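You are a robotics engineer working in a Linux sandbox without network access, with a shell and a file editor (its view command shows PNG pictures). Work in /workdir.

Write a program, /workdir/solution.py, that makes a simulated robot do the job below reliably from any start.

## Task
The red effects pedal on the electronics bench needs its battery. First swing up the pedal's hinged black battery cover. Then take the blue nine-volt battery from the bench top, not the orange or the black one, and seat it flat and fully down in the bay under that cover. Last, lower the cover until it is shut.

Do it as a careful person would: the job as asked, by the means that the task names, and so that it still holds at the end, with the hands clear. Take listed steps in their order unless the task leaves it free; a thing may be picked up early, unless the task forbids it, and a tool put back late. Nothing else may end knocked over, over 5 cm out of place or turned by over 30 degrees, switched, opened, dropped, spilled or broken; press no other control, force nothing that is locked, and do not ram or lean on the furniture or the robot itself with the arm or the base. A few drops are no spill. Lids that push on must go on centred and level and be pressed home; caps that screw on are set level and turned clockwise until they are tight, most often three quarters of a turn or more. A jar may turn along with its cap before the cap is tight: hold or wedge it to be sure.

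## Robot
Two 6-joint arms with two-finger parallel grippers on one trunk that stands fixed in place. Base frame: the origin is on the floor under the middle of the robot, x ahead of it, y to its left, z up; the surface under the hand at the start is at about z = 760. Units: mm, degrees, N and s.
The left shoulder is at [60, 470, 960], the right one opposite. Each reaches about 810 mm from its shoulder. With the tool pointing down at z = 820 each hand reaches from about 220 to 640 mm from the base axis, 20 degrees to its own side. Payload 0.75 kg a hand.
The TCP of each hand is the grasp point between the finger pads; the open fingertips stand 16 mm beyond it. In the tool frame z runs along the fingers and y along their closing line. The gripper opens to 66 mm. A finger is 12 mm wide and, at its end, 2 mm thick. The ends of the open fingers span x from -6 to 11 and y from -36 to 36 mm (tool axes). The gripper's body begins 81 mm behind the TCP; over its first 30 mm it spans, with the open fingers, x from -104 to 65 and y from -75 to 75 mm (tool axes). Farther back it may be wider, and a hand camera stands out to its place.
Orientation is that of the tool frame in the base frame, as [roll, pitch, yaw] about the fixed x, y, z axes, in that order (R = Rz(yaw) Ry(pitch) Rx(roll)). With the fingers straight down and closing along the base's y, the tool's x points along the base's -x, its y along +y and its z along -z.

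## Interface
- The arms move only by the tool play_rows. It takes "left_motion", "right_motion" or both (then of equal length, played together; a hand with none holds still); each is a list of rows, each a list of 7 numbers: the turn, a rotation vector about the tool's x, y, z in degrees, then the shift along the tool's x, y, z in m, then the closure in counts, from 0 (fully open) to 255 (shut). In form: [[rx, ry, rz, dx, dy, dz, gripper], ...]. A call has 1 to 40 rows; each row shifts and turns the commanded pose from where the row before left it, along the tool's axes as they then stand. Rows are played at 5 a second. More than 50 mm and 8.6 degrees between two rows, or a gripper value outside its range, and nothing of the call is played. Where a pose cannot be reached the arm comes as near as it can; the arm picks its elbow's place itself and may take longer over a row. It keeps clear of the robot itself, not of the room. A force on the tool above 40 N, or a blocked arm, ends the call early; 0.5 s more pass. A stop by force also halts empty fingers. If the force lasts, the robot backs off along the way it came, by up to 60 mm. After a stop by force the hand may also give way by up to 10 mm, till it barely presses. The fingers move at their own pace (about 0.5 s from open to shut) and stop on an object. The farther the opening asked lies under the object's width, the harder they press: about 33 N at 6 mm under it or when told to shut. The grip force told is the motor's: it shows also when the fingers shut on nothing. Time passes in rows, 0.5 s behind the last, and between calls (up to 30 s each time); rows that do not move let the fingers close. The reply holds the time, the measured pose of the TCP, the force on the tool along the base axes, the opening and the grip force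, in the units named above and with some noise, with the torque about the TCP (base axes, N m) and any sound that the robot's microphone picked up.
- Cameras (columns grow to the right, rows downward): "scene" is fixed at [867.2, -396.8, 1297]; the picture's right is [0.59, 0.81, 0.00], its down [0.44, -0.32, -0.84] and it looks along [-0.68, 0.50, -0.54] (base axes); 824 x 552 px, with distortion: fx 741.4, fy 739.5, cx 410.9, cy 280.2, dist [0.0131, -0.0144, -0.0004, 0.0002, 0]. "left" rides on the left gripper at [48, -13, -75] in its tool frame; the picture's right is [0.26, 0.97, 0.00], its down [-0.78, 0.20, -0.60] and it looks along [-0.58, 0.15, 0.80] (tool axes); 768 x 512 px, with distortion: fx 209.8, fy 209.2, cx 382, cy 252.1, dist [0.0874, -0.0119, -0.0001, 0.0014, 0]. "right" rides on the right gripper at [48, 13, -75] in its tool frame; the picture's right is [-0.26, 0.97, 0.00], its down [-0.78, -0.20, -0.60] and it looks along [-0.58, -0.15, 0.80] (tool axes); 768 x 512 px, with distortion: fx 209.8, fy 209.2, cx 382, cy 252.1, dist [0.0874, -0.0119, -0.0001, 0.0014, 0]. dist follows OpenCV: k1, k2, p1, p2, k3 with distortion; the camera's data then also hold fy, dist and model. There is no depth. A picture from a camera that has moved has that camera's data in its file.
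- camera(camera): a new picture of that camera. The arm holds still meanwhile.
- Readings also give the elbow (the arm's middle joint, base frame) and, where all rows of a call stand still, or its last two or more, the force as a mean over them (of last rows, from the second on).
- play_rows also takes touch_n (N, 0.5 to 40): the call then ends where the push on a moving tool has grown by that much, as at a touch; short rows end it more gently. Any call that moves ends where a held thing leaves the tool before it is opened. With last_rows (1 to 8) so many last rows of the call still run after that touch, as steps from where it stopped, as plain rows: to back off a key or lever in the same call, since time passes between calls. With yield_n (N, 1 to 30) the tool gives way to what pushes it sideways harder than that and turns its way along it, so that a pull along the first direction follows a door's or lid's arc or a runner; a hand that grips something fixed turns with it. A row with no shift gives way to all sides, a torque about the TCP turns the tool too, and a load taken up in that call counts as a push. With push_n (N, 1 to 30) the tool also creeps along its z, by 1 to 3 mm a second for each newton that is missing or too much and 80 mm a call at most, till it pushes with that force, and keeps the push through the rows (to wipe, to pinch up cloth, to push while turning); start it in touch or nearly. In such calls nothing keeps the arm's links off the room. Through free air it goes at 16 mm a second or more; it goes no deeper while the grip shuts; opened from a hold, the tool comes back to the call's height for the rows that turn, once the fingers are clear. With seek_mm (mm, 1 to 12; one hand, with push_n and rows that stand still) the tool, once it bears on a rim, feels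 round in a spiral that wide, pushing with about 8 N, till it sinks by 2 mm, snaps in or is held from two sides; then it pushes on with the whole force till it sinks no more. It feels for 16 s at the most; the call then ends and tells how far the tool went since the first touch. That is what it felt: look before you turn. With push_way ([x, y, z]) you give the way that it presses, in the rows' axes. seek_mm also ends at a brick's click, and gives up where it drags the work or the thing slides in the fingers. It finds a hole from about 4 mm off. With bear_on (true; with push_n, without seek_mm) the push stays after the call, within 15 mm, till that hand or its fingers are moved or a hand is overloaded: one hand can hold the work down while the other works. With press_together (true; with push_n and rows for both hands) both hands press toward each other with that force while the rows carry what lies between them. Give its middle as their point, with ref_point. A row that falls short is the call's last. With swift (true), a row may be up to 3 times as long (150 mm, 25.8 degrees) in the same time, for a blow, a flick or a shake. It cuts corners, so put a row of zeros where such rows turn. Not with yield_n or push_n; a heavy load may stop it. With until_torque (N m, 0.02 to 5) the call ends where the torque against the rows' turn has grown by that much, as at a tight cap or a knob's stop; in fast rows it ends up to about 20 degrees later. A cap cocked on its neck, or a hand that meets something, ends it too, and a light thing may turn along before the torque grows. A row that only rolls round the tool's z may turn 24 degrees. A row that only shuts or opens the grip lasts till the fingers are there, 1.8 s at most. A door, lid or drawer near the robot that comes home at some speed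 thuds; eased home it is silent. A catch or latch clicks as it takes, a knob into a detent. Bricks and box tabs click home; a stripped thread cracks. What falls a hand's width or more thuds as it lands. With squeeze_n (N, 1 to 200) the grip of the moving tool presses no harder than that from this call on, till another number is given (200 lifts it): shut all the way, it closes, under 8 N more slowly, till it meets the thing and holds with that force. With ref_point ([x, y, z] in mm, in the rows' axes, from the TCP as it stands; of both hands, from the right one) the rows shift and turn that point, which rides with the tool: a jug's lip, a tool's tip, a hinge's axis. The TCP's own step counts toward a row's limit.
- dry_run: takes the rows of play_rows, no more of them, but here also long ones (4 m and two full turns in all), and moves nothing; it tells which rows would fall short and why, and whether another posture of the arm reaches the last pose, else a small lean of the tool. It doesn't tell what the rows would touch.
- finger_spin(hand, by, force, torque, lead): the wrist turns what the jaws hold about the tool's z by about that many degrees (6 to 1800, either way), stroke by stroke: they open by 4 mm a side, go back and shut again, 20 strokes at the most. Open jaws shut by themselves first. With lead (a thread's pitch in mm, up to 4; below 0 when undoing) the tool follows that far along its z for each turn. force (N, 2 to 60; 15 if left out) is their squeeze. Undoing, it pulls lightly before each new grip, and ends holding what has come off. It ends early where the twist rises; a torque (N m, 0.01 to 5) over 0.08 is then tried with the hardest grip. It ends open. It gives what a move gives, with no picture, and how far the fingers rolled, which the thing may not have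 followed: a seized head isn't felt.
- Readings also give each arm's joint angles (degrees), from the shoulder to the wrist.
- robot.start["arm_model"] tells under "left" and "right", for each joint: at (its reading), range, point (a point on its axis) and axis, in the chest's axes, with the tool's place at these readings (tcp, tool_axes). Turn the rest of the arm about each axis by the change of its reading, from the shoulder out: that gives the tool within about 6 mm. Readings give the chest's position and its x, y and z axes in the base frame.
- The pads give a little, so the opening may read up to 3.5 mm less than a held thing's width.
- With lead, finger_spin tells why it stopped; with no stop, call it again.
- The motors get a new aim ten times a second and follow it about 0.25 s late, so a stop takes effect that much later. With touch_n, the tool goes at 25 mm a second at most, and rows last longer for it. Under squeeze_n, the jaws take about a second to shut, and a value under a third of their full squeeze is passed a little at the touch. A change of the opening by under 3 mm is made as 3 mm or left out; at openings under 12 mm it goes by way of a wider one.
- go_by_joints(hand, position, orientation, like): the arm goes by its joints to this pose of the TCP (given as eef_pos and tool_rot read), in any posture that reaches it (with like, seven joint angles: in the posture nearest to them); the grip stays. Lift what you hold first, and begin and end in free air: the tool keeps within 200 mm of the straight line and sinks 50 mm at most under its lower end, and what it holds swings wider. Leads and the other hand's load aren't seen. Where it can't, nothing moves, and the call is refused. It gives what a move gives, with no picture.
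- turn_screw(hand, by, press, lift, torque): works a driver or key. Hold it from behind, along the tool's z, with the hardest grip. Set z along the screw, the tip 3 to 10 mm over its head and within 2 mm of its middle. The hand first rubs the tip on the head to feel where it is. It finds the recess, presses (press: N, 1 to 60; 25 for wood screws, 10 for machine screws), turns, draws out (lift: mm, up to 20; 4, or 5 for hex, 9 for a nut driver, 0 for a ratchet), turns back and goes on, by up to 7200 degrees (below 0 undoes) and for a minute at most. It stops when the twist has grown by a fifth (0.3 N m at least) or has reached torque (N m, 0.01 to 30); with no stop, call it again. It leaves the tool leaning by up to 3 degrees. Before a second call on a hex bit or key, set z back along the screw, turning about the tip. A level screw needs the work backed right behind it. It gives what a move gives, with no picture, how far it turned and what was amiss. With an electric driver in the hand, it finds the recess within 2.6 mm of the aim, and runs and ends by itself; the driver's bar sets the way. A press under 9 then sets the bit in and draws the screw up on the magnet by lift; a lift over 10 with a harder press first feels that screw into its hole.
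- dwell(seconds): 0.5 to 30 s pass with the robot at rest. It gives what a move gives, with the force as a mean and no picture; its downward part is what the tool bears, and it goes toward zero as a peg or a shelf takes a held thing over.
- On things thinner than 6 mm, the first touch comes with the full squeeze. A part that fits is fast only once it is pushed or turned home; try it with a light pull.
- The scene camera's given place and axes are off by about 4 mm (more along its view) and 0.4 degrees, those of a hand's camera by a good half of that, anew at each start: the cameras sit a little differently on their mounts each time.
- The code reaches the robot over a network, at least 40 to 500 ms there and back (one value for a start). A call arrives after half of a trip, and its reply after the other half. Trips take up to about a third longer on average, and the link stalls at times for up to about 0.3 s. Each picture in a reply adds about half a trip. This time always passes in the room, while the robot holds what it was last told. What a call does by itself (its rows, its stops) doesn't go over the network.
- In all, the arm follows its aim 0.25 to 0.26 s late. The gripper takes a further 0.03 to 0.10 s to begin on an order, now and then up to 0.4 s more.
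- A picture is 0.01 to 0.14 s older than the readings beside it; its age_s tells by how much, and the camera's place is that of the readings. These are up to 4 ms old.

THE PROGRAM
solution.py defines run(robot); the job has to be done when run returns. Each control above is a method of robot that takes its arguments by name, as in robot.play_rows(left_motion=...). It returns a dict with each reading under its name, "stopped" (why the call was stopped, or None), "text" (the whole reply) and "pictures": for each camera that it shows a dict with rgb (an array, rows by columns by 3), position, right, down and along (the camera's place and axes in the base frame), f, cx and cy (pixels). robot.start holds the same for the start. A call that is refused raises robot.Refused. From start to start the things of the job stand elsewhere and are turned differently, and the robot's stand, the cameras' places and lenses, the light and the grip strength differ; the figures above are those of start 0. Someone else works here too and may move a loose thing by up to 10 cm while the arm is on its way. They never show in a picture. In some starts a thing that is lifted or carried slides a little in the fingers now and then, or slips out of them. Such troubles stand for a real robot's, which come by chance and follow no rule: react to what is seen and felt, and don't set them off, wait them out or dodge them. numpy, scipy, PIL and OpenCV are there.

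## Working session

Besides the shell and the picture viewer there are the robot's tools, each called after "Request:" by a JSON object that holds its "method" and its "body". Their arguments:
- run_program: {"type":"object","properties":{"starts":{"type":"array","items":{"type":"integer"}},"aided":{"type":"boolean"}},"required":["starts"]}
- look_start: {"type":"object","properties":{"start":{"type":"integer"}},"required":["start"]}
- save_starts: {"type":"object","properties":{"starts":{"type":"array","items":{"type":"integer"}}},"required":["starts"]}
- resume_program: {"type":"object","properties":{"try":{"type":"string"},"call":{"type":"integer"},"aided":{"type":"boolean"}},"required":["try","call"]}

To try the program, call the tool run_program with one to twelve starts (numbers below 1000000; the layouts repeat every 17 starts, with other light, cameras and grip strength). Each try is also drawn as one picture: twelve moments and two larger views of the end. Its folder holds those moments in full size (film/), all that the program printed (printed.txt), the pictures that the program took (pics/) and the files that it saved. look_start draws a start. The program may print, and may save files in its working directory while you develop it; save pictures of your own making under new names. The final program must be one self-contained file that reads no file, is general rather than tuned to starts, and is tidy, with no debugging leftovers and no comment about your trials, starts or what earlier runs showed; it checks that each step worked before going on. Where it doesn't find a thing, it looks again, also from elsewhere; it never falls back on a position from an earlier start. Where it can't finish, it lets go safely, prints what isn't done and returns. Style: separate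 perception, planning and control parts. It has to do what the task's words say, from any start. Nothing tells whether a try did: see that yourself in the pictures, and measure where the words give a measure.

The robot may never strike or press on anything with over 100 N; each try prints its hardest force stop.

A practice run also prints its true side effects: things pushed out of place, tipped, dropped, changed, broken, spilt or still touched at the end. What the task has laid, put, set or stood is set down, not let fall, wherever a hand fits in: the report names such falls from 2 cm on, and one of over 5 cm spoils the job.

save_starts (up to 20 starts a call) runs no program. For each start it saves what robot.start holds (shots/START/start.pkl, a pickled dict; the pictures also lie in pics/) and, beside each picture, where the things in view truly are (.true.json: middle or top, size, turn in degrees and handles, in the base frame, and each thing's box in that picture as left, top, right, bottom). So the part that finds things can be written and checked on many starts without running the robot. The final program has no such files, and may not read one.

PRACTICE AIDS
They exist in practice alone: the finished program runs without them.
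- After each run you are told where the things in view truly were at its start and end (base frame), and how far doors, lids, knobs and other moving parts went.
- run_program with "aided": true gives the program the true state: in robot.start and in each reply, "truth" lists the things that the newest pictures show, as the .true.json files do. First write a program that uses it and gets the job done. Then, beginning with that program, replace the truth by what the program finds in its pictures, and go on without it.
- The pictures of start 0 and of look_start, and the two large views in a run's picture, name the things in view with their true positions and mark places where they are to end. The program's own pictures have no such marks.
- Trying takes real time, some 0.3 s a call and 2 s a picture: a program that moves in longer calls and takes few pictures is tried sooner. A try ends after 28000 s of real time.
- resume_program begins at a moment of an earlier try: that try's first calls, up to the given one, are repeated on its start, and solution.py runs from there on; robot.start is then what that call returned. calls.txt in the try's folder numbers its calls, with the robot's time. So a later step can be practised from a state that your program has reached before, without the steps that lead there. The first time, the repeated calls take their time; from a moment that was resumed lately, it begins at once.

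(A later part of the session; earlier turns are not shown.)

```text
truly, at the start (base frame, mm): overdrive battery cover middle [521.0, -100.0, 802.0], turned to -0.0 degrees (shut 0.0, open 100.0); nine-volt battery middle [463.0, 15.0, 768.0], turned -40.0 degrees; overdrive battery bay top [527.0, -100.0, 778.0], turned -90.0 degrees; battery tester load button middle [514.0, 110.0, 792.0], slid to -0.0 (shut 0.0, open 3.0); pick punch lever middle [555.0, -370.0, 903.0], turned to -0.0 degrees (shut 0.0, open 50.0); battery tester middle [550.0, 110.0, 779.0], turned -90.0 degrees; nine-volt battery middle [585.0, 10.0, 768.0], turned -82.0 degrees; overdrive footswitch middle [584.0, -100.0, 810.0], slid to -0.0 (shut 0.0, open 3.0); second red patch lead plug middle [510.0, 243.0, 766.0], turned -179.0 degrees; overdrive drive knob middle [616.0, -78.0, 813.0], turned to 67.5 degrees (shut 0.0, open 270.0); celluloid strip middle [570.0, -235.0, 762.0], turned -84.0 degrees; celluloid strip middle [570.0, -235.0, 761.0], turned -90.0 degrees; overdrive pedal middle [570.0, -100.0, 782.0], turned -90.0 degrees; overdrive level knob middle [616.0, -122.0, 813.0], turned to 135.0 degrees (shut 0.0, open 270.0); second blue patch lead plug middle [580.0, 233.0, 766.0], turned -179.0 degrees; vacuum tube middle [706.0, 40.0, 821.0], turned -90.0 degrees
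truly, at the end (base frame, mm): overdrive battery cover middle [522.0, -90.0, 802.0], turned to -0.0 degrees (shut 0.0, open 100.0); nine-volt battery middle [527.0, -90.0, 786.0], turned -94.0 degrees; overdrive battery bay top [527.0, -91.0, 778.0], turned -94.0 degrees; pick punch lever middle [555.0, -370.0, 903.0], turned to -0.0 degrees (shut 0.0, open 50.0); second red patch lead plug middle [510.0, 243.0, 766.0], turned -179.0 degrees; battery tester load button middle [514.0, 110.0, 792.0], slid to -0.0 (shut 0.0, open 3.0); red patch lead middle [530.0, 410.0, 764.0]; celluloid strip middle [570.0, -235.0, 762.0], turned -84.0 degrees; celluloid strip middle [570.0, -235.0, 761.0], turned -90.0 degrees; second blue patch lead plug middle [580.0, 233.0, 766.0], turned -179.0 degrees; battery tester middle [550.0, 110.0, 779.0], turned -90.0 degrees; overdrive footswitch middle [584.0, -95.0, 810.0], slid to -0.0 (shut 0.0, open 3.0); metronome pendulum middle [544.0, -552.0, 884.0], turned to 0.0 degrees (shut -30.0, open 30.0); overdrive level knob middle [614.0, -119.0, 813.0], turned to 135.0 degrees (shut 0.0, open 270.0); overdrive pedal middle [570.0, -94.0, 782.0], turned -94.0 degrees; blue patch lead middle [600.0, 400.0, 764.0]
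truly, parts that move: overdrive battery cover turns from 0 (shut) to 100 (open) degrees: -0 at the start, -0 to 95.4 on the way, -0 at the end; battery tester load button slides from 0 (shut) to 3 (open) mm: -0 at the start, -0 to -0 on the way, -0 at the end; pick punch lever turns from 0 (shut) to 50 (open) degrees: -0 at the start, -0 to -0 on the way, -0 at the end; overdrive footswitch slides from 0 (shut) to 3 (open) mm: -0 at the start, -0 to -0 on the way, -0 at the end; overdrive drive knob turns from 0 (shut) to 270 (open) degrees: 67.5 at the start, 67.5 to 67.5 on the way, 67.5 at the end; overdrive level knob turns from 0 (shut) to 270 (open) degrees: 135 at the start, 135 to 135 on the way, 135 at the end; metronome pendulum turns from -30 (shut) to 30 (open) degrees: 0 at the start, 0 to 0 on the way, 0 at the end

start 2005: the program ran to its end; ended at 271 s after 118 calls; force stops 0; side effects: none; picture: runs/030_start2005/film.png
truly, at the start (base frame, mm): overdrive battery cover middle [521.0, -50.0, 802.0], turned to -0.0 degrees (shut 0.0, open 100.0); nine-volt battery middle [381.0, 110.0, 768.0], turned -124.0 degrees; overdrive battery bay top [527.0, -50.0, 778.0], turned -90.0 degrees; battery tester load button middle [514.0, 160.0, 792.0], slid to -0.0 (shut 0.0, open 3.0); pick punch lever middle [555.0, -320.0, 903.0], turned to -0.0 degrees (shut 0.0, open 50.0); overdrive footswitch middle [584.0, -50.0, 810.0], slid to -0.0 (shut 0.0, open 3.0); battery tester middle [550.0, 160.0, 779.0], turned -90.0 degrees; celluloid strip middle [570.0, -185.0, 762.0], turned -84.0 degrees; overdrive pedal middle [570.0, -50.0, 782.0], turned -90.0 degrees; celluloid strip middle [570.0, -185.0, 761.0], turned -90.0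 degrees; overdrive level knob middle [616.0, -72.0, 813.0], turned to 135.0 degrees (shut 0.0, open 270.0); overdrive drive knob middle [616.0, -28.0, 813.0], turned to 67.5 degrees (shut 0.0, open 270.0); second red patch lead plug middle [510.0, 293.0, 766.0], turned -179.0 degrees; nine-volt battery middle [585.0, 60.0, 768.0], turned -82.0 degrees; second blue patch lead plug middle [580.0, 283.0, 766.0], turned -179.0 degrees; vacuum tube middle [706.0, 140.0, 821.0], turned -90.0 degrees
truly, at the end (base frame, mm): overdrive battery cover middle [521.0, -51.0, 802.0], turned to -0.0 degrees (shut 0.0, open 100.0); nine-volt battery middle [530.0, -48.0, 786.0], turned -89.0 degrees; overdrive battery bay top [527.0, -51.0, 778.0], turned -90.0 degrees; pick punch lever middle [555.0, -320.0, 903.0], turned to -0.0 degrees (shut 0.0, open 50.0); second red patch lead plug middle [510.0, 293.0, 766.0], turned -179.0 degrees; battery tester load button middle [514.0, 160.0, 792.0], slid to -0.0 (shut 0.0, open 3.0); metronome pendulum middle [544.0, -502.0, 884.0], turned to 0.0 degrees (shut -30.0, open 30.0); battery tester middle [550.0, 160.0, 779.0], turned -90.0 degrees; metronome catch middle [529.0, -461.0, 780.0], turned to -0.0 degrees (shut 0.0, open 48.0); celluloid strip middle [570.0, -185.0, 762.0], turned -84.0 degrees; celluloid strip middle [570.0, -185.0, 761.0], turned -90.0 degrees; second blue patch lead plug middle [580.0, 283.0, 766.0], turned -179.0 degrees; overdrive footswitch middle [584.0, -50.0, 810.0], slid to -0.0 (shut 0.0, open 3.0); metronome middle [584.0, -509.0, 865.0], turned -100.0 degrees; overdrive level knob middle [616.0, -72.0, 813.0], turned to 135.0 degrees (shut 0.0, open 270.0); overdrive pedal middle [570.0, -50.0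, 782.0], turned -90.0 degrees
truly, parts that move: overdrive battery cover turns from 0 (shut) to 100 (open) degrees: -0 at the start, -0 to 95.9 on the way, -0 at the end; battery tester load button slides from 0 (shut) to 3 (open) mm: -0 at the start, -0 to -0 on the way, -0 at the end; pick punch lever turns from 0 (shut) to 50 (open) degrees: -0 at the start, -0 to -0 on the way, -0 at the end; overdrive footswitch slides from 0 (shut) to 3 (open) mm: -0 at the start, -0 to -0 on the way, -0 at the end; overdrive level knob turns from 0 (shut) to 270 (open) degrees: 135 at the start, 135 to 135 on the way, 135 at the end; overdrive drive knob turns from 0 (shut) to 270 (open) degrees: 67.5 at the start, 67.5 to 67.5 on the way, 67.5 at the end; metronome pendulum turns from -30 (shut) to 30 (open) degrees: 0 at the start, 0 to 0 on the way, 0 at the end; metronome tempo weight slides from 0 (shut) to 80 (open) mm: -0 at the start, -0 to -0 on the way, -0 at the end

start 2006: the program ran to its end; ended at 327 s after 142 calls; force stops 0; side effects: none; picture: runs/030_start2006/film.png
truly, at the start (base frame, mm): overdrive battery cover middle [521.0, -50.0, 802.0], turned to -0.0 degrees (shut 0.0, open 100.0); nine-volt battery middle [526.0, 37.0, 768.0], turned -115.0 degrees; overdrive battery bay top [527.0, -50.0, 778.0], turned -90.0 degrees; pick punch lever middle [555.0, -320.0, 903.0], turned to -0.0 degrees (shut 0.0, open 50.0); battery tester load button middle [514.0, 160.0, 792.0], slid to -0.0 (shut 0.0, open 3.0); overdrive footswitch middle [584.0, -50.0, 810.0], slid to -0.0 (shut 0.0, open 3.0); celluloid strip middle [570.0, -185.0, 762.0], turned -84.0 degrees; celluloid strip middle [570.0, -185.0, 761.0],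 turned -90.0 degrees; overdrive level knob middle [616.0, -72.0, 813.0], turned to 135.0 degrees (shut 0.0, open 270.0); overdrive pedal middle [570.0, -50.0, 782.0], turned -90.0 degrees; battery tester middle [550.0, 160.0, 779.0], turned -90.0 degrees; overdrive drive knob middle [616.0, -28.0, 813.0], turned to 67.5 degrees (shut 0.0, open 270.0); second red patch lead plug middle [510.0, 293.0, 766.0], turned -179.0 degrees; nine-volt battery middle [585.0, 60.0, 768.0], turned -82.0 degrees
truly, at the end (base frame, mm): overdrive battery cover middle [522.0, -55.0, 802.0], turned to -0.0 degrees (shut 0.0, open 100.0); nine-volt battery middle [526.0, -55.0, 786.0], turned -88.0 degrees; overdrive battery bay top [528.0, -55.0, 778.0], turned -87.0 degrees; pick punch lever middle [555.0, -320.0, 903.0], turned to -0.0 degrees (shut 0.0, open 50.0); second red patch lead plug middle [510.0, 293.0, 766.0], turned -179.0 degrees; battery tester load button middle [514.0, 160.0, 792.0], slid to -0.0 (shut 0.0, open 3.0); metronome pendulum middle [544.0, -502.0, 884.0], turned to 0.0 degrees (shut -30.0, open 30.0); battery tester middle [550.0, 160.0, 779.0], turned -90.0 degrees; second blue patch lead plug middle [580.0, 283.0, 766.0], turned -179.0 degrees; celluloid strip middle [570.0, -185.0, 762.0], turned -84.0 degrees; celluloid strip middle [570.0, -185.0, 761.0], turned -90.0 degrees; red patch lead middle [530.0, 460.0, 764.0]; overdrive footswitch middle [585.0, -52.0, 810.0], slid to -0.0 (shut 0.0, open 3.0); metronome middle [583.0, -509.0, 865.0], turned -100.0 degrees; overdrive level knob middle [618.0, -72.0, 813.0], turned to 135.0 degrees (shut 0.0, open 270.0); overdrive pedal middle [571.0, -53.0, 782.0], turned -87.0 degrees
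truly, parts that move: overdrive battery cover turns from 0 (shut) to 100 (open) degrees: -0 at the start, -0 to 97.7 on the way, -0 at the end; pick punch lever turns from 0 (shut) to 50 (open) degrees: -0 at the start, -0 to -0 on the way, -0 at the end; battery tester load button slides from 0 (shut) to 3 (open) mm: -0 at the start, -0 to -0 on the way, -0 at the end; overdrive footswitch slides from 0 (shut) to 3 (open) mm: -0 at the start, -0 to -0 on the way, -0 at the end; overdrive level knob turns from 0 (shut) to 270 (open) degrees: 135 at the start, 135 to 135 on the way, 135 at the end; overdrive drive knob turns from 0 (shut) to 270 (open) degrees: 67.5 at the start, 67.5 to 67.5 on the way, 67.5 at the end; metronome pendulum turns from -30 (shut) to 30 (open) degrees: 0 at the start, 0 to 0 on the way, 0 at the end

start 2007: the program ran to its end; ended at 210 s after 85 calls; force stops 0; side effects: none; picture: runs/030_start2007/film.png
truly, at the start (base frame, mm): overdrive battery cover middle [521.0, -100.0, 802.0], turned to -0.0 degrees (shut 0.0, open 100.0); nine-volt battery middle [458.0, -113.0, 768.0], turned -72.0 degrees; overdrive battery bay top [527.0, -100.0, 778.0], turned -90.0 degrees; pick punch lever middle [555.0, -370.0, 903.0], turned to -0.0 degrees (shut 0.0, open 50.0); battery tester load button middle [514.0, 110.0, 792.0], slid to -0.0 (shut 0.0, open 3.0); battery tester middle [550.0, 110.0, 779.0], turned -90.0 degrees; celluloid strip middle [570.0, -235.0, 762.0], turned -84.0 degrees; celluloid strip middle [570.0, -235.0, 761.0], turned -90.0 degrees; overdrive footswitch middle [584.0, -100.0, 810.0], slid to -0.0 (shut 0.0, open 3.0); nine-volt battery middle [585.0, 10.0, 768.0], turned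 -82.0 degrees; overdrive level knob middle [616.0, -122.0, 813.0], turned to 135.0 degrees (shut 0.0, open 270.0); second red patch lead plug middle [510.0, 243.0, 766.0], turned -179.0 degrees; overdrive pedal middle [570.0, -100.0, 782.0], turned -90.0 degrees; overdrive drive knob middle [616.0, -78.0, 813.0], turned to 67.5 degrees (shut 0.0, open 270.0); metronome pendulum middle [544.0, -552.0, 884.0], turned to 0.0 degrees (shut -30.0, open 30.0); second blue patch lead plug middle [580.0, 233.0, 766.0], turned -179.0 degrees
truly, at the end (base frame, mm): overdrive battery cover middle [526.0, -95.0, 802.0], turned to -0.0 degrees (shut 0.0, open 100.0); nine-volt battery middle [531.0, -95.0, 786.0], turned -91.0 degrees; overdrive battery bay top [532.0, -95.0, 778.0], turned -92.0 degrees; pick punch lever middle [555.0, -370.0, 903.0], turned to -0.0 degrees (shut 0.0, open 50.0); second red patch lead plug middle [510.0, 243.0, 766.0], turned -179.0 degrees; battery tester load button middle [514.0, 110.0, 792.0], slid to -0.0 (shut 0.0, open 3.0); red patch lead middle [530.0, 410.0, 764.0]; celluloid strip middle [570.0, -235.0, 762.0], turned -84.0 degrees; celluloid strip middle [570.0, -235.0, 761.0], turned -90.0 degrees; second blue patch lead plug middle [580.0, 233.0, 766.0], turned -179.0 degrees; battery tester middle [550.0, 110.0, 779.0], turned -90.0 degrees; overdrive footswitch middle [588.0, -97.0, 810.0], slid to -0.0 (shut 0.0, open 3.0); overdrive level knob middle [620.0, -120.0, 813.0], turned to 135.0 degrees (shut 0.0, open 270.0); overdrive pedal middle [574.0, -97.0, 782.0], turned -92.0 degrees; blue patch lead middle [600.0, 400.0, 764.0]; overdrive drive knob middle [621.0, -76.0, 813.0], turned to 67.5 degrees (shut 0.0, open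 270.0)
truly, parts that move: overdrive battery cover turns from 0 (shut) to 100 (open) degrees: -0 at the start, -0 to 95.5 on the way, -0 at the end; pick punch lever turns from 0 (shut) to 50 (open) degrees: -0 at the start, -0 to -0 on the way, -0 at the end; battery tester load button slides from 0 (shut) to 3 (open) mm: -0 at the start, -0 to -0 on the way, -0 at the end; overdrive footswitch slides from 0 (shut) to 3 (open) mm: -0 at the start, -0 to -0 on the way, -0 at the end; overdrive level knob turns from 0 (shut) to 270 (open) degrees: 135 at the start, 135 to 135 on the way, 135 at the end; overdrive drive knob turns from 0 (shut) to 270 (open) degrees: 67.5 at the start, 67.5 to 67.5 on the way, 67.5 at the end; metronome pendulum turns from -30 (shut) to 30 (open) degrees: 0 at the start, 0 to 0 on the way, 0 at the end

start 2008: the program ran to its end; ended at 267 s after 120 calls; force stops 0; side effects: none; picture: runs/030_start2008/film.png
truly, at the start (base frame, mm): overdrive battery cover middle [521.0, -50.0, 802.0], turned to -0.0 degrees (shut 0.0, open 100.0); nine-volt battery middle [431.0, 139.0, 768.0], turned 1.0 degrees; overdrive battery bay top [527.0, -50.0, 778.0], turned -90.0 degrees; pick punch lever middle [555.0, -320.0, 903.0], turned to -0.0 degrees (shut 0.0, open 50.0); celluloid strip middle [570.0, -185.0, 762.0], turned -84.0 degrees; celluloid strip middle [570.0, -185.0, 761.0], turned -90.0 degrees; overdrive footswitch middle [584.0, -50.0, 810.0], slid to -0.0 (shut 0.0, open 3.0); battery tester load button middle [514.0, 160.0, 792.0], slid to -0.0 (shut 0.0, open 3.0); overdrive level knob middle [616.0, -72.0, 813.0], turned to 135.0 degrees (shut 0.0, open 270.0); overdrive pedal middle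 [570.0, -50.0, 782.0], turned -90.0 degrees; overdrive drive knob middle [616.0, -28.0, 813.0], turned to 67.5 degrees (shut 0.0, open 270.0); battery tester middle [550.0, 160.0, 779.0], turned -90.0 degrees; metronome pendulum middle [544.0, -502.0, 884.0], turned to 0.0 degrees (shut -30.0, open 30.0); second red patch lead plug middle [510.0, 293.0, 766.0], turned -179.0 degrees; nine-volt battery middle [585.0, 60.0, 768.0], turned -82.0 degrees; wired jack plug middle [710.0, -195.0, 796.0], turned -90.0 degrees
truly, at the end (base frame, mm): overdrive battery cover middle [521.0, -52.0, 802.0], turned to -0.0 degrees (shut 0.0, open 100.0); nine-volt battery middle [528.0, -49.0, 786.0], turned -92.0 degrees; overdrive battery bay top [527.0, -51.0, 778.0], turned -89.0 degrees; pick punch lever middle [555.0, -320.0, 903.0], turned to -0.0 degrees (shut 0.0, open 50.0); battery tester load button middle [514.0, 160.0, 792.0], slid to -0.0 (shut 0.0, open 3.0); metronome pendulum middle [544.0, -502.0, 884.0], turned to 0.0 degrees (shut -30.0, open 30.0); metronome tempo weight middle [541.0, -501.0, 873.0], slid to -0.0 (shut 0.0, open 80.0); battery tester middle [550.0, 160.0, 779.0], turned -90.0 degrees; second blue patch lead plug middle [580.0, 283.0, 766.0], turned -179.0 degrees; celluloid strip middle [570.0, -185.0, 762.0], turned -84.0 degrees; celluloid strip middle [570.0, -185.0, 761.0], turned -90.0 degrees; metronome catch middle [529.0, -461.0, 780.0], turned to -0.0 degrees (shut 0.0, open 48.0); overdrive footswitch middle [584.0, -51.0, 810.0], slid to -0.0 (shut 0.0, open 3.0); metronome middle [583.0, -509.0, 865.0], turned -100.0 degrees; overdrive level knob middle [616.0, -72.0, 813.0], turned to 135.0 degrees (shut 0.0, open 270.0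); overdrive pedal middle [570.0, -51.0, 782.0], turned -89.0 degrees
truly, parts that move: overdrive battery cover turns from 0 (shut) to 100 (open) degrees: -0 at the start, -0 to 95.9 on the way, -0 at the end; pick punch lever turns from 0 (shut) to 50 (open) degrees: -0 at the start, -0 to -0 on the way, -0 at the end; overdrive footswitch slides from 0 (shut) to 3 (open) mm: -0 at the start, -0 to -0 on the way, -0 at the end; battery tester load button slides from 0 (shut) to 3 (open) mm: -0 at the start, -0 to -0 on the way, -0 at the end; overdrive level knob turns from 0 (shut) to 270 (open) degrees: 135 at the start, 135 to 135 on the way, 135 at the end; overdrive drive knob turns from 0 (shut) to 270 (open) degrees: 67.5 at the start, 67.5 to 67.5 on the way, 67.5 at the end; metronome pendulum turns from -30 (shut) to 30 (open) degrees: 0 at the start, 0 to 0 on the way, 0 at the end; metronome tempo weight slides from 0 (shut) to 80 (open) mm: -0 at the start, -0 to -0 on the way, -0 at the end

start 2009: the program ran to its end; ended at 320 s after 117 calls; force stops 0; side effects: none; picture: runs/030_start2009/film.png
truly, at the start (base frame, mm): overdrive battery cover middle [521.0, 0.0, 802.0], turned to -0.0 degrees (shut 0.0, open 100.0); nine-volt battery middle [440.0, 220.0, 768.0], turned 147.0 degrees; overdrive battery bay top [527.0, 0.0, 778.0], turned -90.0 degrees; battery tester load button middle [514.0, 210.0, 792.0], slid to -0.0 (shut 0.0, open 3.0); pick punch lever middle [555.0, -270.0, 903.0], turned to -0.0 degrees (shut 0.0, open 50.0); overdrive footswitch middle [584.0, 0.0, 810.0], slid to -0.0 (shut 0.0, open 3.0); battery tester middle [550.0, 210.0, 779.0], turned -90.0 degrees; overdrive pedal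 middle [570.0, 0.0, 782.0], turned -90.0 degrees; overdrive level knob middle [616.0, -22.0, 813.0], turned to 135.0 degrees (shut 0.0, open 270.0); second red patch lead plug middle [510.0, 343.0, 766.0], turned -179.0 degrees; celluloid strip middle [570.0, -135.0, 762.0], turned -84.0 degrees; celluloid strip middle [570.0, -135.0, 761.0], turned -90.0 degrees; overdrive drive knob middle [616.0, 22.0, 813.0], turned to 67.5 degrees (shut 0.0, open 270.0); second blue patch lead plug middle [580.0, 333.0, 766.0], turned -179.0 degrees; nine-volt battery middle [585.0, 110.0, 768.0], turned -82.0 degrees; vacuum tube middle [706.0, 190.0, 821.0], turned -90.0 degrees
truly, at the end (base frame, mm): overdrive battery cover middle [522.0, -3.0, 802.0], turned to -0.0 degrees (shut 0.0, open 100.0); nine-volt battery middle [525.0, -2.0, 786.0], turned -88.0 degrees; overdrive battery bay top [527.0, -3.0, 778.0], turned -88.0 degrees; pick punch lever middle [555.0, -270.0, 903.0], turned to -0.0 degrees (shut 0.0, open 50.0); battery tester load button middle [514.0, 210.0, 792.0], slid to -0.0 (shut 0.0, open 3.0); second red patch lead plug middle [510.0, 343.0, 766.0], turned -179.0 degrees; metronome pendulum middle [544.0, -452.0, 884.0], turned to 0.0 degrees (shut -30.0, open 30.0); metronome tempo weight middle [541.0, -451.0, 873.0], slid to -0.0 (shut 0.0, open 80.0); battery tester middle [550.0, 210.0, 779.0], turned -90.0 degrees; celluloid strip middle [570.0, -135.0, 762.0], turned -84.0 degrees; celluloid strip middle [570.0, -135.0, 761.0], turned -90.0 degrees; metronome middle [584.0, -459.0, 865.0], turned -100.0 degrees; red patch lead middle [530.0, 510.0, 764.0]; nine-volt battery middle [585.0, 110.0, 768.0], turned -82.0 degrees; overdrive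 footswitch middle [584.0, 0.0, 810.0], slid to -0.0 (shut 0.0, open 3.0); overdrive level knob middle [617.0, -21.0, 813.0], turned to 135.0 degrees (shut 0.0, open 270.0)
truly, parts that move: overdrive battery cover turns from 0 (shut) to 100 (open) degrees: -0 at the start, -0 to 96.4 on the way, -0 at the end; battery tester load button slides from 0 (shut) to 3 (open) mm: -0 at the start, -0 to -0 on the way, -0 at the end; pick punch lever turns from 0 (shut) to 50 (open) degrees: -0 at the start, -0 to -0 on the way, -0 at the end; overdrive footswitch slides from 0 (shut) to 3 (open) mm: -0 at the start, -0 to -0 on the way, -0 at the end; overdrive level knob turns from 0 (shut) to 270 (open) degrees: 135 at the start, 135 to 135 on the way, 135 at the end; overdrive drive knob turns from 0 (shut) to 270 (open) degrees: 67.5 at the start, 67.5 to 67.5 on the way, 67.5 at the end; metronome pendulum turns from -30 (shut) to 30 (open) degrees: 0 at the start, 0 to 0 on the way, 0 at the end; metronome tempo weight slides from 0 (shut) to 80 (open) mm: -0 at the start, -0 to -0 on the way, -0 at the end

start 2010: the program ran to its end; ended at 267 s after 124 calls; force stops 0; side effects: none; picture: runs/030_start2010/film.png
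truly, at the start (base frame, mm): overdrive battery cover middle [521.0, -100.0, 802.0], turned to -0.0 degrees (shut 0.0, open 100.0); nine-volt battery middle [448.0, -92.0, 768.0], turned 179.0 degrees; overdrive battery bay top [527.0, -100.0, 778.0], turned -90.0 degrees; pick punch lever middle [555.0, -370.0, 903.0], turned to -0.0 degrees (shut 0.0, open 50.0); celluloid strip middle [570.0, -235.0, 762.0], turned -84.0 degrees; celluloid strip middle [570.0, -235.0, 761.0], turned -90.0 degrees; overdrive footswitch middle [584.0, -100.0, 810.0], slid to -0.0 (shut 0.0, open 3.0); battery tester load button middle [514.0, 110.0, 792.0], slid to -0.0 (shut 0.0, open 3.0); overdrive level knob middle [616.0, -122.0, 813.0], turned to 135.0 degrees (shut 0.0, open 270.0); overdrive pedal middle [570.0, -100.0, 782.0], turned -90.0 degrees; overdrive drive knob middle [616.0, -78.0, 813.0], turned to 67.5 degrees (shut 0.0, open 270.0); battery tester middle [550.0, 110.0, 779.0], turned -90.0 degrees; metronome pendulum middle [544.0, -552.0, 884.0], turned to 0.0 degrees (shut -30.0, open 30.0); second red patch lead plug middle [510.0, 243.0, 766.0], turned -179.0 degrees; nine-volt battery middle [585.0, 10.0, 768.0], turned -82.0 degrees; wired jack plug middle [710.0, -245.0, 796.0], turned -90.0 degrees
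truly, at the end (base frame, mm): overdrive battery cover middle [520.0, -92.0, 802.0], turned to -0.0 degrees (shut 0.0, open 100.0); nine-volt battery middle [525.0, -93.0, 786.0], turned -92.0 degrees; overdrive battery bay top [526.0, -93.0, 778.0], turned -93.0 degrees; pick punch lever middle [555.0, -370.0, 903.0], turned to -0.0 degrees (shut 0.0, open 50.0); second red patch lead plug middle [510.0, 243.0, 766.0], turned -179.0 degrees; battery tester load button middle [514.0, 110.0, 792.0], slid to -0.0 (shut 0.0, open 3.0); red patch lead middle [530.0, 410.0, 764.0]; second blue patch lead plug middle [580.0, 233.0, 766.0], turned -179.0 degrees; celluloid strip middle [570.0, -235.0, 762.0], turned -84.0 degrees; celluloid strip middle [570.0, -235.0, 761.0], turned -90.0 degrees; battery tester middle [550.0, 110.0, 779.0], turned -90.0 degrees; overdrive footswitch middle [582.0, -96.0, 810.0], slid to -0.0 (shut 0.0, open 3.0); overdrive level knob middle [613.0, -120.0, 813.0], turned to 135.0 degrees (shut 0.0, open 270.0); blue patch lead middle [600.0, 400.0, 764.0]; overdrive pedal middle [568.0, -95.0, 782.0], turned -93.0 degrees; metronome pendulum middle [544.0, -552.0, 884.0], turned to 0.0 degrees (shut -30.0, open 30.0)
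truly, parts that move: overdrive battery cover turns from 0 (shut) to 100 (open) degrees: -0 at the start, -0 to 94.5 on the way, -0 at the end; pick punch lever turns from 0 (shut) to 50 (open) degrees: -0 at the start, -0 to -0 on the way, -0 at the end; overdrive footswitch slides from 0 (shut) to 3 (open) mm: -0 at the start, -0 to -0 on the way, -0 at the end; battery tester load button slides from 0 (shut) to 3 (open) mm: -0 at the start, -0 to -0 on the way, -0 at the end; overdrive level knob turns from 0 (shut) to 270 (open) degrees: 135 at the start, 135 to 135 on the way, 135 at the end; overdrive drive knob turns from 0 (shut) to 270 (open) degrees: 67.5 at the start, 67.5 to 67.5 on the way, 67.5 at the end; metronome pendulum turns from -30 (shut) to 30 (open) degrees: 0 at the start, 0 to 0 on the way, 0 at the end

start 2011: the program ran to its end; ended at 213 s after 90 calls; force stops 0; side effects: none; picture: runs/030_start2011/film.png
truly, at the start (base frame, mm): overdrive battery cover middle [521.0, 0.0, 802.0], turned to -0.0 degrees (shut 0.0, open 100.0); nine-volt battery middle [458.0, 15.0, 768.0], turned -73.0 degrees; overdrive battery bay top [527.0, 0.0, 778.0], turned -90.0 degrees; pick punch lever middle [555.0, -270.0, 903.0], turned to -0.0 degrees (shut 0.0, open 50.0); battery tester load button middle [514.0, 210.0, 792.0], slid to -0.0 (shut 0.0, open 3.0); battery tester middle [550.0, 210.0, 779.0], turned -90.0 degrees; celluloid strip middle [570.0, -135.0, 762.0], turned -84.0 degrees; celluloid strip middle [570.0, -135.0, 761.0], turned -90.0 degrees; nine-volt battery middle [585.0, 110.0, 768.0], turned -82.0 degrees; overdrive footswitch middle [584.0, 0.0, 810.0], slid to -0.0 (shut 0.0, open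 3.0); second red patch lead plug middle [510.0, 343.0, 766.0], turned -179.0 degrees; overdrive level knob middle [616.0, -22.0, 813.0], turned to 135.0 degrees (shut 0.0, open 270.0); overdrive drive knob middle [616.0, 22.0, 813.0], turned to 67.5 degrees (shut 0.0, open 270.0); overdrive pedal middle [570.0, 0.0, 782.0], turned -90.0 degrees; second blue patch lead plug middle [580.0, 333.0, 766.0], turned -179.0 degrees; metronome pendulum middle [544.0, -452.0, 884.0], turned to 0.0 degrees (shut -30.0, open 30.0)
truly, at the end (base frame, mm): overdrive battery cover middle [521.0, 2.0, 802.0], turned to -0.0 degrees (shut 0.0, open 100.0); overdrive battery bay top [527.0, 1.0, 778.0], turned -91.0 degrees; pick punch lever middle [555.0, -270.0, 903.0], turned to -0.0 degrees (shut 0.0, open 50.0); battery tester load button middle [514.0, 210.0, 792.0], slid to -0.0 (shut 0.0, open 3.0); metronome pendulum middle [544.0, -452.0, 884.0], turned to 0.0 degrees (shut -30.0, open 30.0); second red patch lead plug middle [510.0, 343.0, 766.0], turned -179.0 degrees; metronome tempo weight middle [541.0, -451.0, 873.0], slid to -0.0 (shut 0.0, open 80.0); battery tester middle [550.0, 210.0, 779.0], turned -90.0 degrees; metronome catch middle [529.0, -411.0, 780.0], turned to -0.0 degrees (shut 0.0, open 48.0); second blue patch lead plug middle [580.0, 333.0, 766.0], turned -179.0 degrees; metronome middle [584.0, -459.0, 865.0], turned -100.0 degrees; celluloid strip middle [570.0, -135.0, 762.0], turned -84.0 degrees; celluloid strip middle [570.0, -135.0, 761.0], turned -90.0 degrees; nine-volt battery middle [585.0, 110.0, 768.0], turned -82.0 degrees; red patch lead middle [530.0, 510.0, 764.0]; overdrive footswitch middle [584.0, 1.0, 810.0], slid to -0.0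 (shut 0.0, open 3.0)
truly, parts that move: overdrive battery cover turns from 0 (shut) to 100 (open) degrees: -0 at the start, -0 to 95.2 on the way, -0 at the end; pick punch lever turns from 0 (shut) to 50 (open) degrees: -0 at the start, -0 to -0 on the way, -0 at the end; battery tester load button slides from 0 (shut) to 3 (open) mm: -0 at the start, -0 to -0 on the way, -0 at the end; overdrive footswitch slides from 0 (shut) to 3 (open) mm: -0 at the start, -0 to -0 on the way, -0 at the end; overdrive level knob turns from 0 (shut) to 270 (open) degrees: 135 at the start, 135 to 135 on the way, 135 at the end; overdrive drive knob turns from 0 (shut) to 270 (open) degrees: 67.5 at the start, 67.5 to 67.5 on the way, 67.5 at the end; metronome pendulum turns from -30 (shut) to 30 (open) degrees: 0 at the start, 0 to 0 on the way, 0 at the end; metronome tempo weight slides from 0 (shut) to 80 (open) mm: -0 at the start, -0 to -0 on the way, -0 at the end

start 2012: the program ran to its end; ended at 229 s after 101 calls; force stops 0; side effects: none; picture: runs/030_start2012/film.png
truly, at the start (base frame, mm): overdrive battery cover middle [521.0, -50.0, 802.0], turned to -0.0 degrees (shut 0.0, open 100.0); nine-volt battery middle [446.0, 28.0, 768.0], turned 62.0 degrees; overdrive battery bay top [527.0, -50.0, 778.0], turned -90.0 degrees; battery tester load button middle [514.0, 160.0, 792.0], slid to -0.0 (shut 0.0, open 3.0); battery tester middle [550.0, 160.0, 779.0], turned -90.0 degrees; second red patch lead plug middle [510.0, 293.0, 766.0], turned -179.0 degrees; nine-volt battery middle [585.0, 60.0, 768.0], turned -82.0 degrees; pick punch lever middle [555.0, -320.0, 903.0], turned to -0.0 degrees (shut 0.0, open 50.0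); overdrive footswitch middle [584.0, -50.0, 810.0], slid to -0.0 (shut 0.0, open 3.0); second blue patch lead plug middle [580.0, 283.0, 766.0], turned -179.0 degrees; overdrive drive knob middle [616.0, -28.0, 813.0], turned to 67.5 degrees (shut 0.0, open 270.0); overdrive pedal middle [570.0, -50.0, 782.0], turned -90.0 degrees; overdrive level knob middle [616.0, -72.0, 813.0], turned to 135.0 degrees (shut 0.0, open 270.0); vacuum tube middle [706.0, 140.0, 821.0], turned -90.0 degrees; vacuum tube middle [706.0, 90.0, 821.0], turned -90.0 degrees; celluloid strip middle [570.0, -185.0, 762.0], turned -84.0 degrees
truly, at the end (base frame, mm): overdrive battery cover middle [522.0, -54.0, 802.0], turned to -0.0 degrees (shut 0.0, open 100.0); nine-volt battery middle [526.0, -54.0, 786.0], turned -87.0 degrees; overdrive battery bay top [527.0, -54.0, 778.0], turned -88.0 degrees; pick punch lever middle [555.0, -320.0, 903.0], turned to -0.0 degrees (shut 0.0, open 50.0); battery tester load button middle [514.0, 160.0, 792.0], slid to -0.0 (shut 0.0, open 3.0); metronome pendulum middle [544.0, -502.0, 884.0], turned to 0.0 degrees (shut -30.0, open 30.0); metronome tempo weight middle [541.0, -501.0, 873.0], slid to -0.0 (shut 0.0, open 80.0); battery tester middle [550.0, 160.0, 779.0], turned -90.0 degrees; celluloid strip middle [570.0, -185.0, 762.0], turned -84.0 degrees; metronome catch middle [529.0, -461.0, 780.0], turned to -0.0 degrees (shut 0.0, open 48.0); second blue patch lead plug middle [580.0, 283.0, 766.0], turned -179.0 degrees; celluloid strip middle [570.0, -185.0, 761.0], turned -90.0 degrees; overdrive footswitch middle [584.0, -52.0, 810.0], slid to -0.0 (shut 0.0, open 3.0); metronome middle [583.0, -509.0, 865.0], turned -100.0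 degrees; overdrive level knob middle [617.0, -73.0, 813.0], turned to 135.0 degrees (shut 0.0, open 270.0); overdrive pedal middle [570.0, -52.0, 782.0], turned -88.0 degrees
truly, parts that move: overdrive battery cover turns from 0 (shut) to 100 (open) degrees: -0 at the start, -0 to 94.9 on the way, -0 at the end; battery tester load button slides from 0 (shut) to 3 (open) mm: -0 at the start, -0 to -0 on the way, -0 at the end; pick punch lever turns from 0 (shut) to 50 (open) degrees: -0 at the start, -0 to -0 on the way, -0 at the end; overdrive footswitch slides from 0 (shut) to 3 (open) mm: -0 at the start, -0 to -0 on the way, -0 at the end; overdrive drive knob turns from 0 (shut) to 270 (open) degrees: 67.5 at the start, 67.5 to 67.5 on the way, 67.5 at the end; overdrive level knob turns from 0 (shut) to 270 (open) degrees: 135 at the start, 135 to 135 on the way, 135 at the end; metronome pendulum turns from -30 (shut) to 30 (open) degrees: 0 at the start, 0 to 0 on the way, 0 at the end; metronome tempo weight slides from 0 (shut) to 80 (open) mm: -0 at the start, -0 to -0 on the way, -0 at the end
```

```bash
cd /workdir/runs; ls 030_start2011 030_start2011/pics | head -60; head -5 030_start2011/calls.txt | cut -c1-250; cat 030*/printed.txt | head; for d in 030*; do echo $d $(grep -ciE "left the tool" $d/calls.txt) $(grep -ciE "blocked" $d/calls.txt) $(grep -ci "thud" $d/calls.txt) $(grep -ci "scene" $d/calls.txt); done
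```

```text
030_start2011:
calls.txt
film
film.png
pics
printed.txt
solution.py

030_start2011/pics:
000_left.json
000_left.png
000_right.json
000_right.png
000_scene.json
000_scene.png
005_left.json
005_left.png
010_right.json
010_right.png
015_right.json
015_right.png
021_right.json
021_right.png
033_right.json
033_right.png
037_right.json
037_right.png
041_right.json
041_right.png
045_right.json
045_right.png
053_right.json
053_right.png
058_left.json
058_left.png
065_left.json
065_left.png
075_left.json
075_left.png
078_left.json
078_left.png
091_left.json
091_left.png
095_left.json
095_left.png
112_left.json
112_left.png
1 9.8 s play_rows
2 12.7 s play_rows
3 13.8 s dwell
4 14.0 s camera
5 18.0 s play_rows
030_start2001 0 0 0 0
030_start2002 0 0 0 0
030_start2003 0 0 0 0
030_start2004 0 0 0 0
030_start2005 0 0 0 0
030_start2006 0 0 0 0
030_start2007 0 0 0 0
030_start2008 0 0 0 0
030_start2009 0 0 0 0
030_start2010 0 0 0 0
030_start2011 0 0 0 0
030_start2012 0 0 0 0
```

View /workdir/runs/030_start2011/film.png

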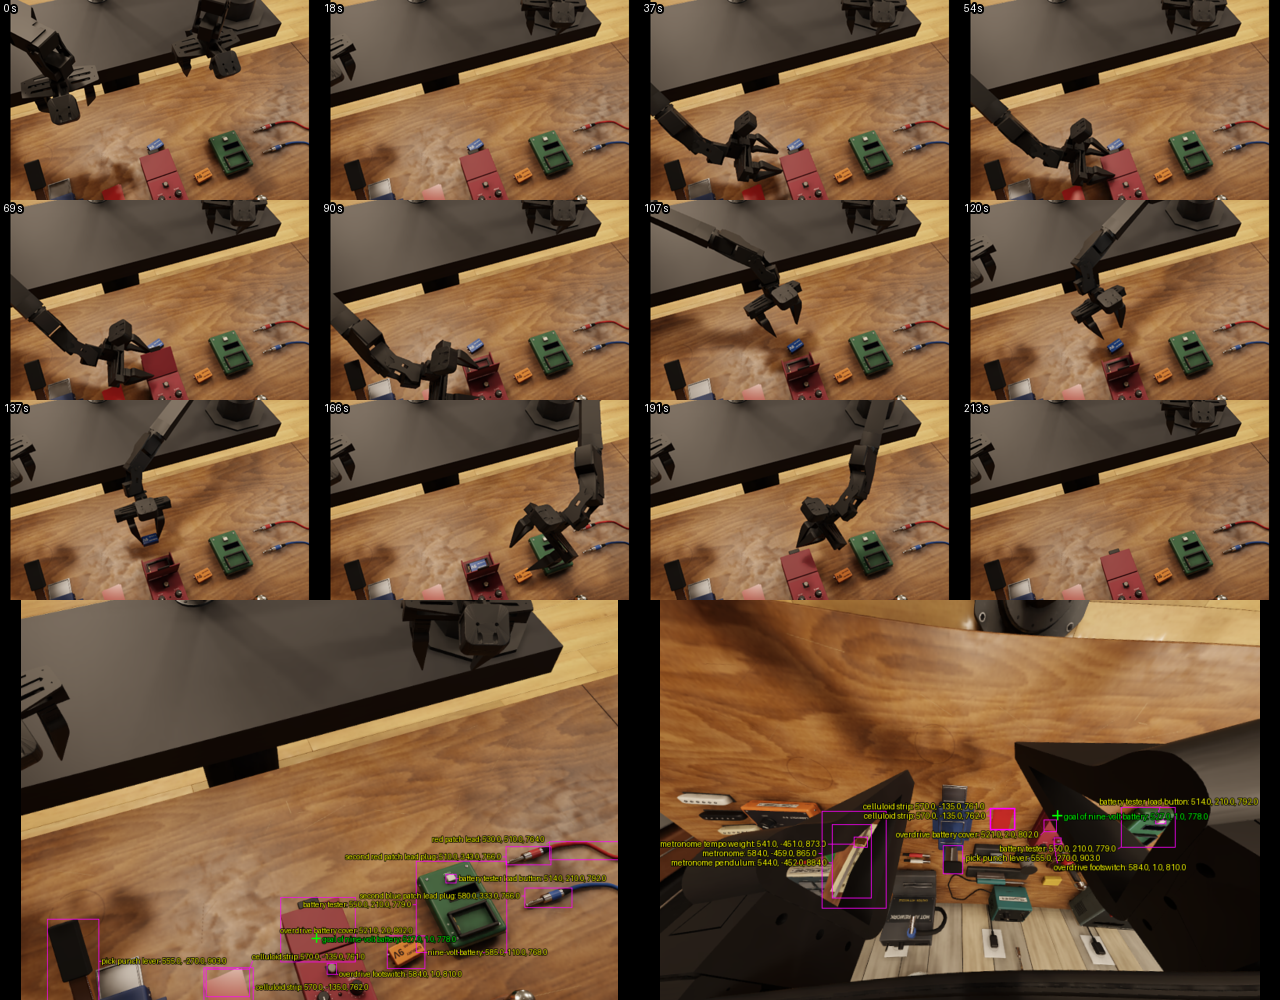

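```bash
cd /workdir/runs; for d in 030*; do echo $d $(ls $d/pics/*.png | xargs -n1 basename | sed 's/.png//; s/_left/l/; s/_right/r/; s/_scene/SCENE/' | tail -n +4 | tr '\n' ' '); done; cat > /workdir/dev/fin.py <<'E'
import cv2,glob,sys,numpy as np,os
o=[]
for d in sorted(glob.glob(f'/workdir/runs/{sys.argv[1]}*')):
    P=sorted(glob.glob(d+'/pics/*.png'),key=lambda f:int(os.path.basename(f).split('_')[0]))
    for f in (P[-3],P[-1]):
        im=cv2.imread(f)[130:400,230:540]; im=(255*(im/255.)**.7).astype(np.uint8)
        cv2.putText(im,d.split('start')[1],(3,14),0,.5,(255,255,255),1); o.append(im)
while len(o)%6:o.append(o[0]*0)
cv2.imwrite('/workdir/m1.png',np.vstack([np.hstack(o[i:i+6]) for i in range(0,len(o),6)]))
E
python3 /workdir/dev/fin.py 030
```

```text
030_start2001 005r 011r 017r 030r 034r 038r 042r 050r 055l 059l 064l 073l 085r 093r 101r 104r 116r 121r 137r
030_start2002 005l 010l 014l 025l 029l 033l 037l 044l 049r 053r 064r 071r 075r 088r 093r 109r
030_start2003 005r 011r 015r 027r 031r 035r 039r 047r 051r 057r 062r 070r 082r 086r 092r 096r 111r 115r 132r
030_start2004 006r 012r 016r 028r 032r 036r 040r 048r 052r 058r 065r 073r 077r 090r 095r 113r
030_start2005 005l 010l 014l 025l 030l 034l 038l 045l 049l 056l 064l 076r 080r 090r 097r 104r 124r 128r 143r
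030_start2006 005l 010l 014l 027l 031l 035l 039l 047l 051l 057l 065l 077r 081r 086r 093r 098l 103l 109l 121r 126r 133r 136r 150r 154r 170r
030_start2007 005l 010r 016r 021r 034r 038r 042r 046r 054r 058r 065r 071r 074r 086r 090r 106r
030_start2008 005r 011l 016l 020l 031l 035l 039l 043l 050l 054l 059l 067l 071l 080l 092r 100r 106r 110r 126r 130r 146r
030_start2009 005l 012l 016l 029l 033l 037l 041l 049l 053l 060l 067l 076l 088r 091r 099r 106r 111r 124r 129r 145r
030_start2010 005r 011r 014r 027r 031r 035r 039r 047r 051r 055r 063r 074r 080r 092r 095r 102r 109r 113r 125r 130r 148r
030_start2011 005l 010r 015r 021r 033r 037r 041r 045r 053r 058l 065l 075l 078l 091l 095l 112l
030_start2012 005l 010l 014l 025l 029l 033l 037l 045l 050r 055r 060r 067r 078r 083r 089r 093r 105r 109r 124r
```

View /workdir/m1.png

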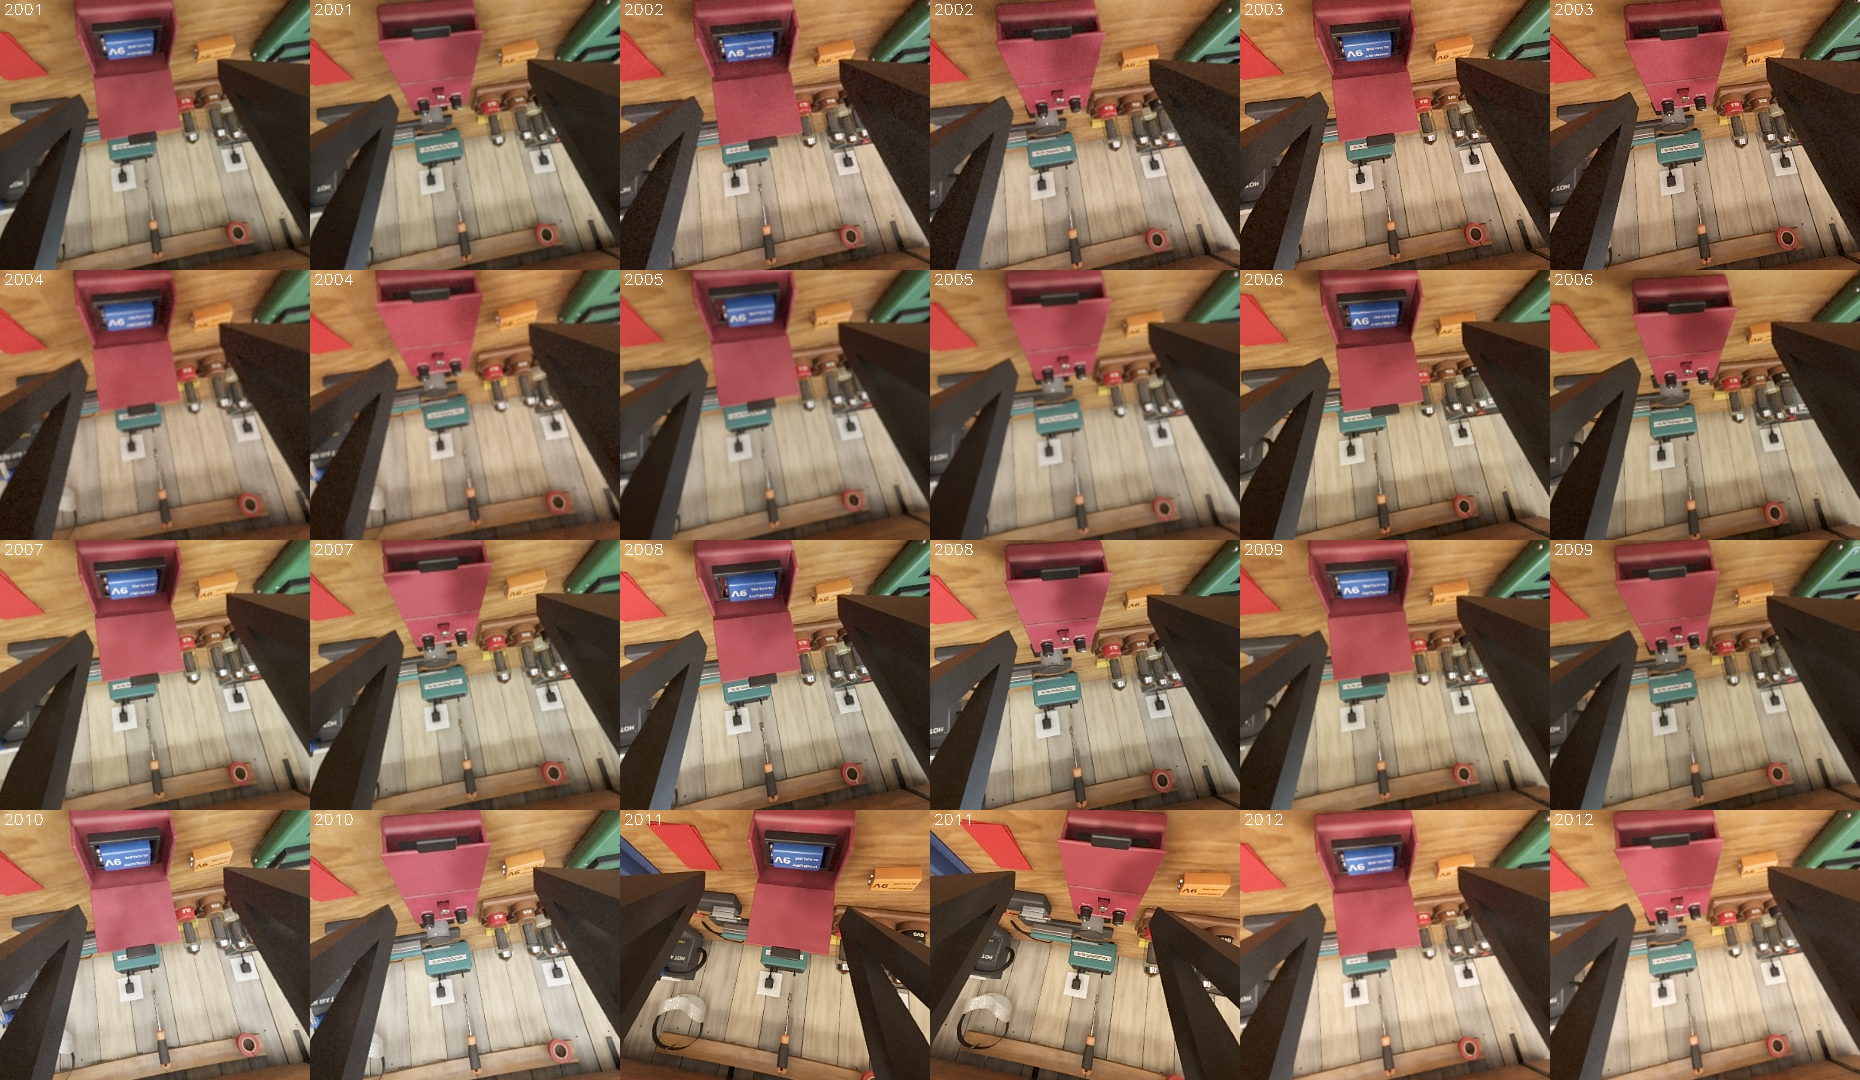

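```bash
cd /workdir/dev; cp ../solution.py old/solution_030.py; cat t14.py; grep -h "TROUBLE the battery has moved" -B1 /workdir/runs/02[589]*/trace.txt | grep LOOK | sed -e 's/.*||//; s/  */ /g' | head -30
```

```text
exec(open('rep.py').read())
st=pickle.load(open('/workdir/shots/0/start.pkl','rb'))
K={s:Linkage(st,s) for s in SIDES}
PED={**{k:(570,-50) for k in (0,2,6,8,10,13,16)},**{k:(570,-100) for k in (1,4,7,11,12,14,15)},3:(570,0),5:(570,0),9:(620,0)}
BAT={0:(526,37,-115),1:(458,-113,-72),2:(431,139,1),3:(440,220,146),4:(448,-92,179),5:(458,15,-73),6:(446,28,62),7:(416,-35,127),8:(428,110,-47),9:(493,30,138),10:(419,75,129),11:(411,34,163),12:(427,39,42),13:(454,26,-29),14:(402,-14,157),15:(463,15,-40),16:(381,110,-124)}
def chain(ped,bat,roll=0,up=0):
    S=Scene(Pose.flat(*ped,760,0),95.,lying(bat,bat[2],roll).shifted(up*UP)); out=''; t=time.time()
    for i in range(4):
        try: g,o=Transfer(K,S,[]).next_move()
        except Trouble as e: return out+' FAIL '+str(e)
        goal=o.shifted(CARRY*UP) if isinstance(o,Pose) else before_bay(S,o)
        q=K[g.side].posture(g.on(S.battery)); path=[q]; ok=True
        for tg in carrying_way(S,g.side,grip_on(g.on(S.battery),S.battery),S.battery,goal):
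            leg=K[g.side].line(path[-1],tg,10)
            if leg is None: ok=False; break
            path+=leg
        c=min(map(comfort,path))
        out+=f' {g.side[0]} q{g.quarter} t{g.tilt} c{c:.0f}'+('' if ok else ' LINEFAIL')
        if isinstance(o,Pose):
            out+=f' -> {(S.pedal.inverse()@o).p[:2].round()} {o.yaw:.0f} r{o.roll:.0f};'; S=replace(S,battery=lying(o.p,o.yaw))
        else: return out+f' IN {o} {time.time()-t:.1f}s'
    return out+' LOOP'
def one(k): return f'{k} {PED[k]} {BAT[k]}'+chain(PED[k],BAT[k])
def odd(a):
    p,(x,roll,up)=a; return f'{p} {x} roll {roll}'+chain(p,(p[0]+x,p[1],-92),roll,up)
if __name__=='__main__':
    from multiprocessing import Pool
    with Pool(2) as P:
        for o in P.imap(one,range(17)): print(o)
        for o in P.imap(odd,itertools.product(sorted(set(PED.values())),[(-101,90,0),(-88,-45,0),(-88,45,0),(-38,90,18),(-50,25,18),(-50,-25,18),(-62,0,28),(-88,0,0)])): print(o)
 P [570.0, -50.0] 1.0 0 cover 95.1 B [-102. 113.8 8. ] -115 0
 P [570.0, -52.0] 3.0 0 cover 96.2 B [-101. 269.7 8. ] 3 0
 P [570.0, -52.0] 2.0 0 cover 95.2 B [-181.8 153.4 8. ] 65 0
 P [572.0, -60.0] 8.0 0 cover 94.1 B [-132.4 272.1 8. ] -56 0
 P [570.0, -51.0] 1.0 0 cover 95.8 B [-196.8 72.4 8. ] 139 0
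 P [571.0, -57.0] 6.0 0 cover 94.4 B [-53.3 105.1 8. ] -35 0
 P [570.0, -51.0] 1.0 0 cover 96.1 B [-178.3 -17.9 8. ] -93 0
 P [571.0, -51.0] 1.0 0 cover 97.3 B [-139.5 -24.6 8. ] -88 0
 P [571.0, 1.0] -2.0 0 cover 94.3 B [-138.6 214.3 8. ] 148 0
 P [570.0, -49.0] -1.0 0 cover 96.1 B [-184.5 -29.2 8. ] -65 0
```

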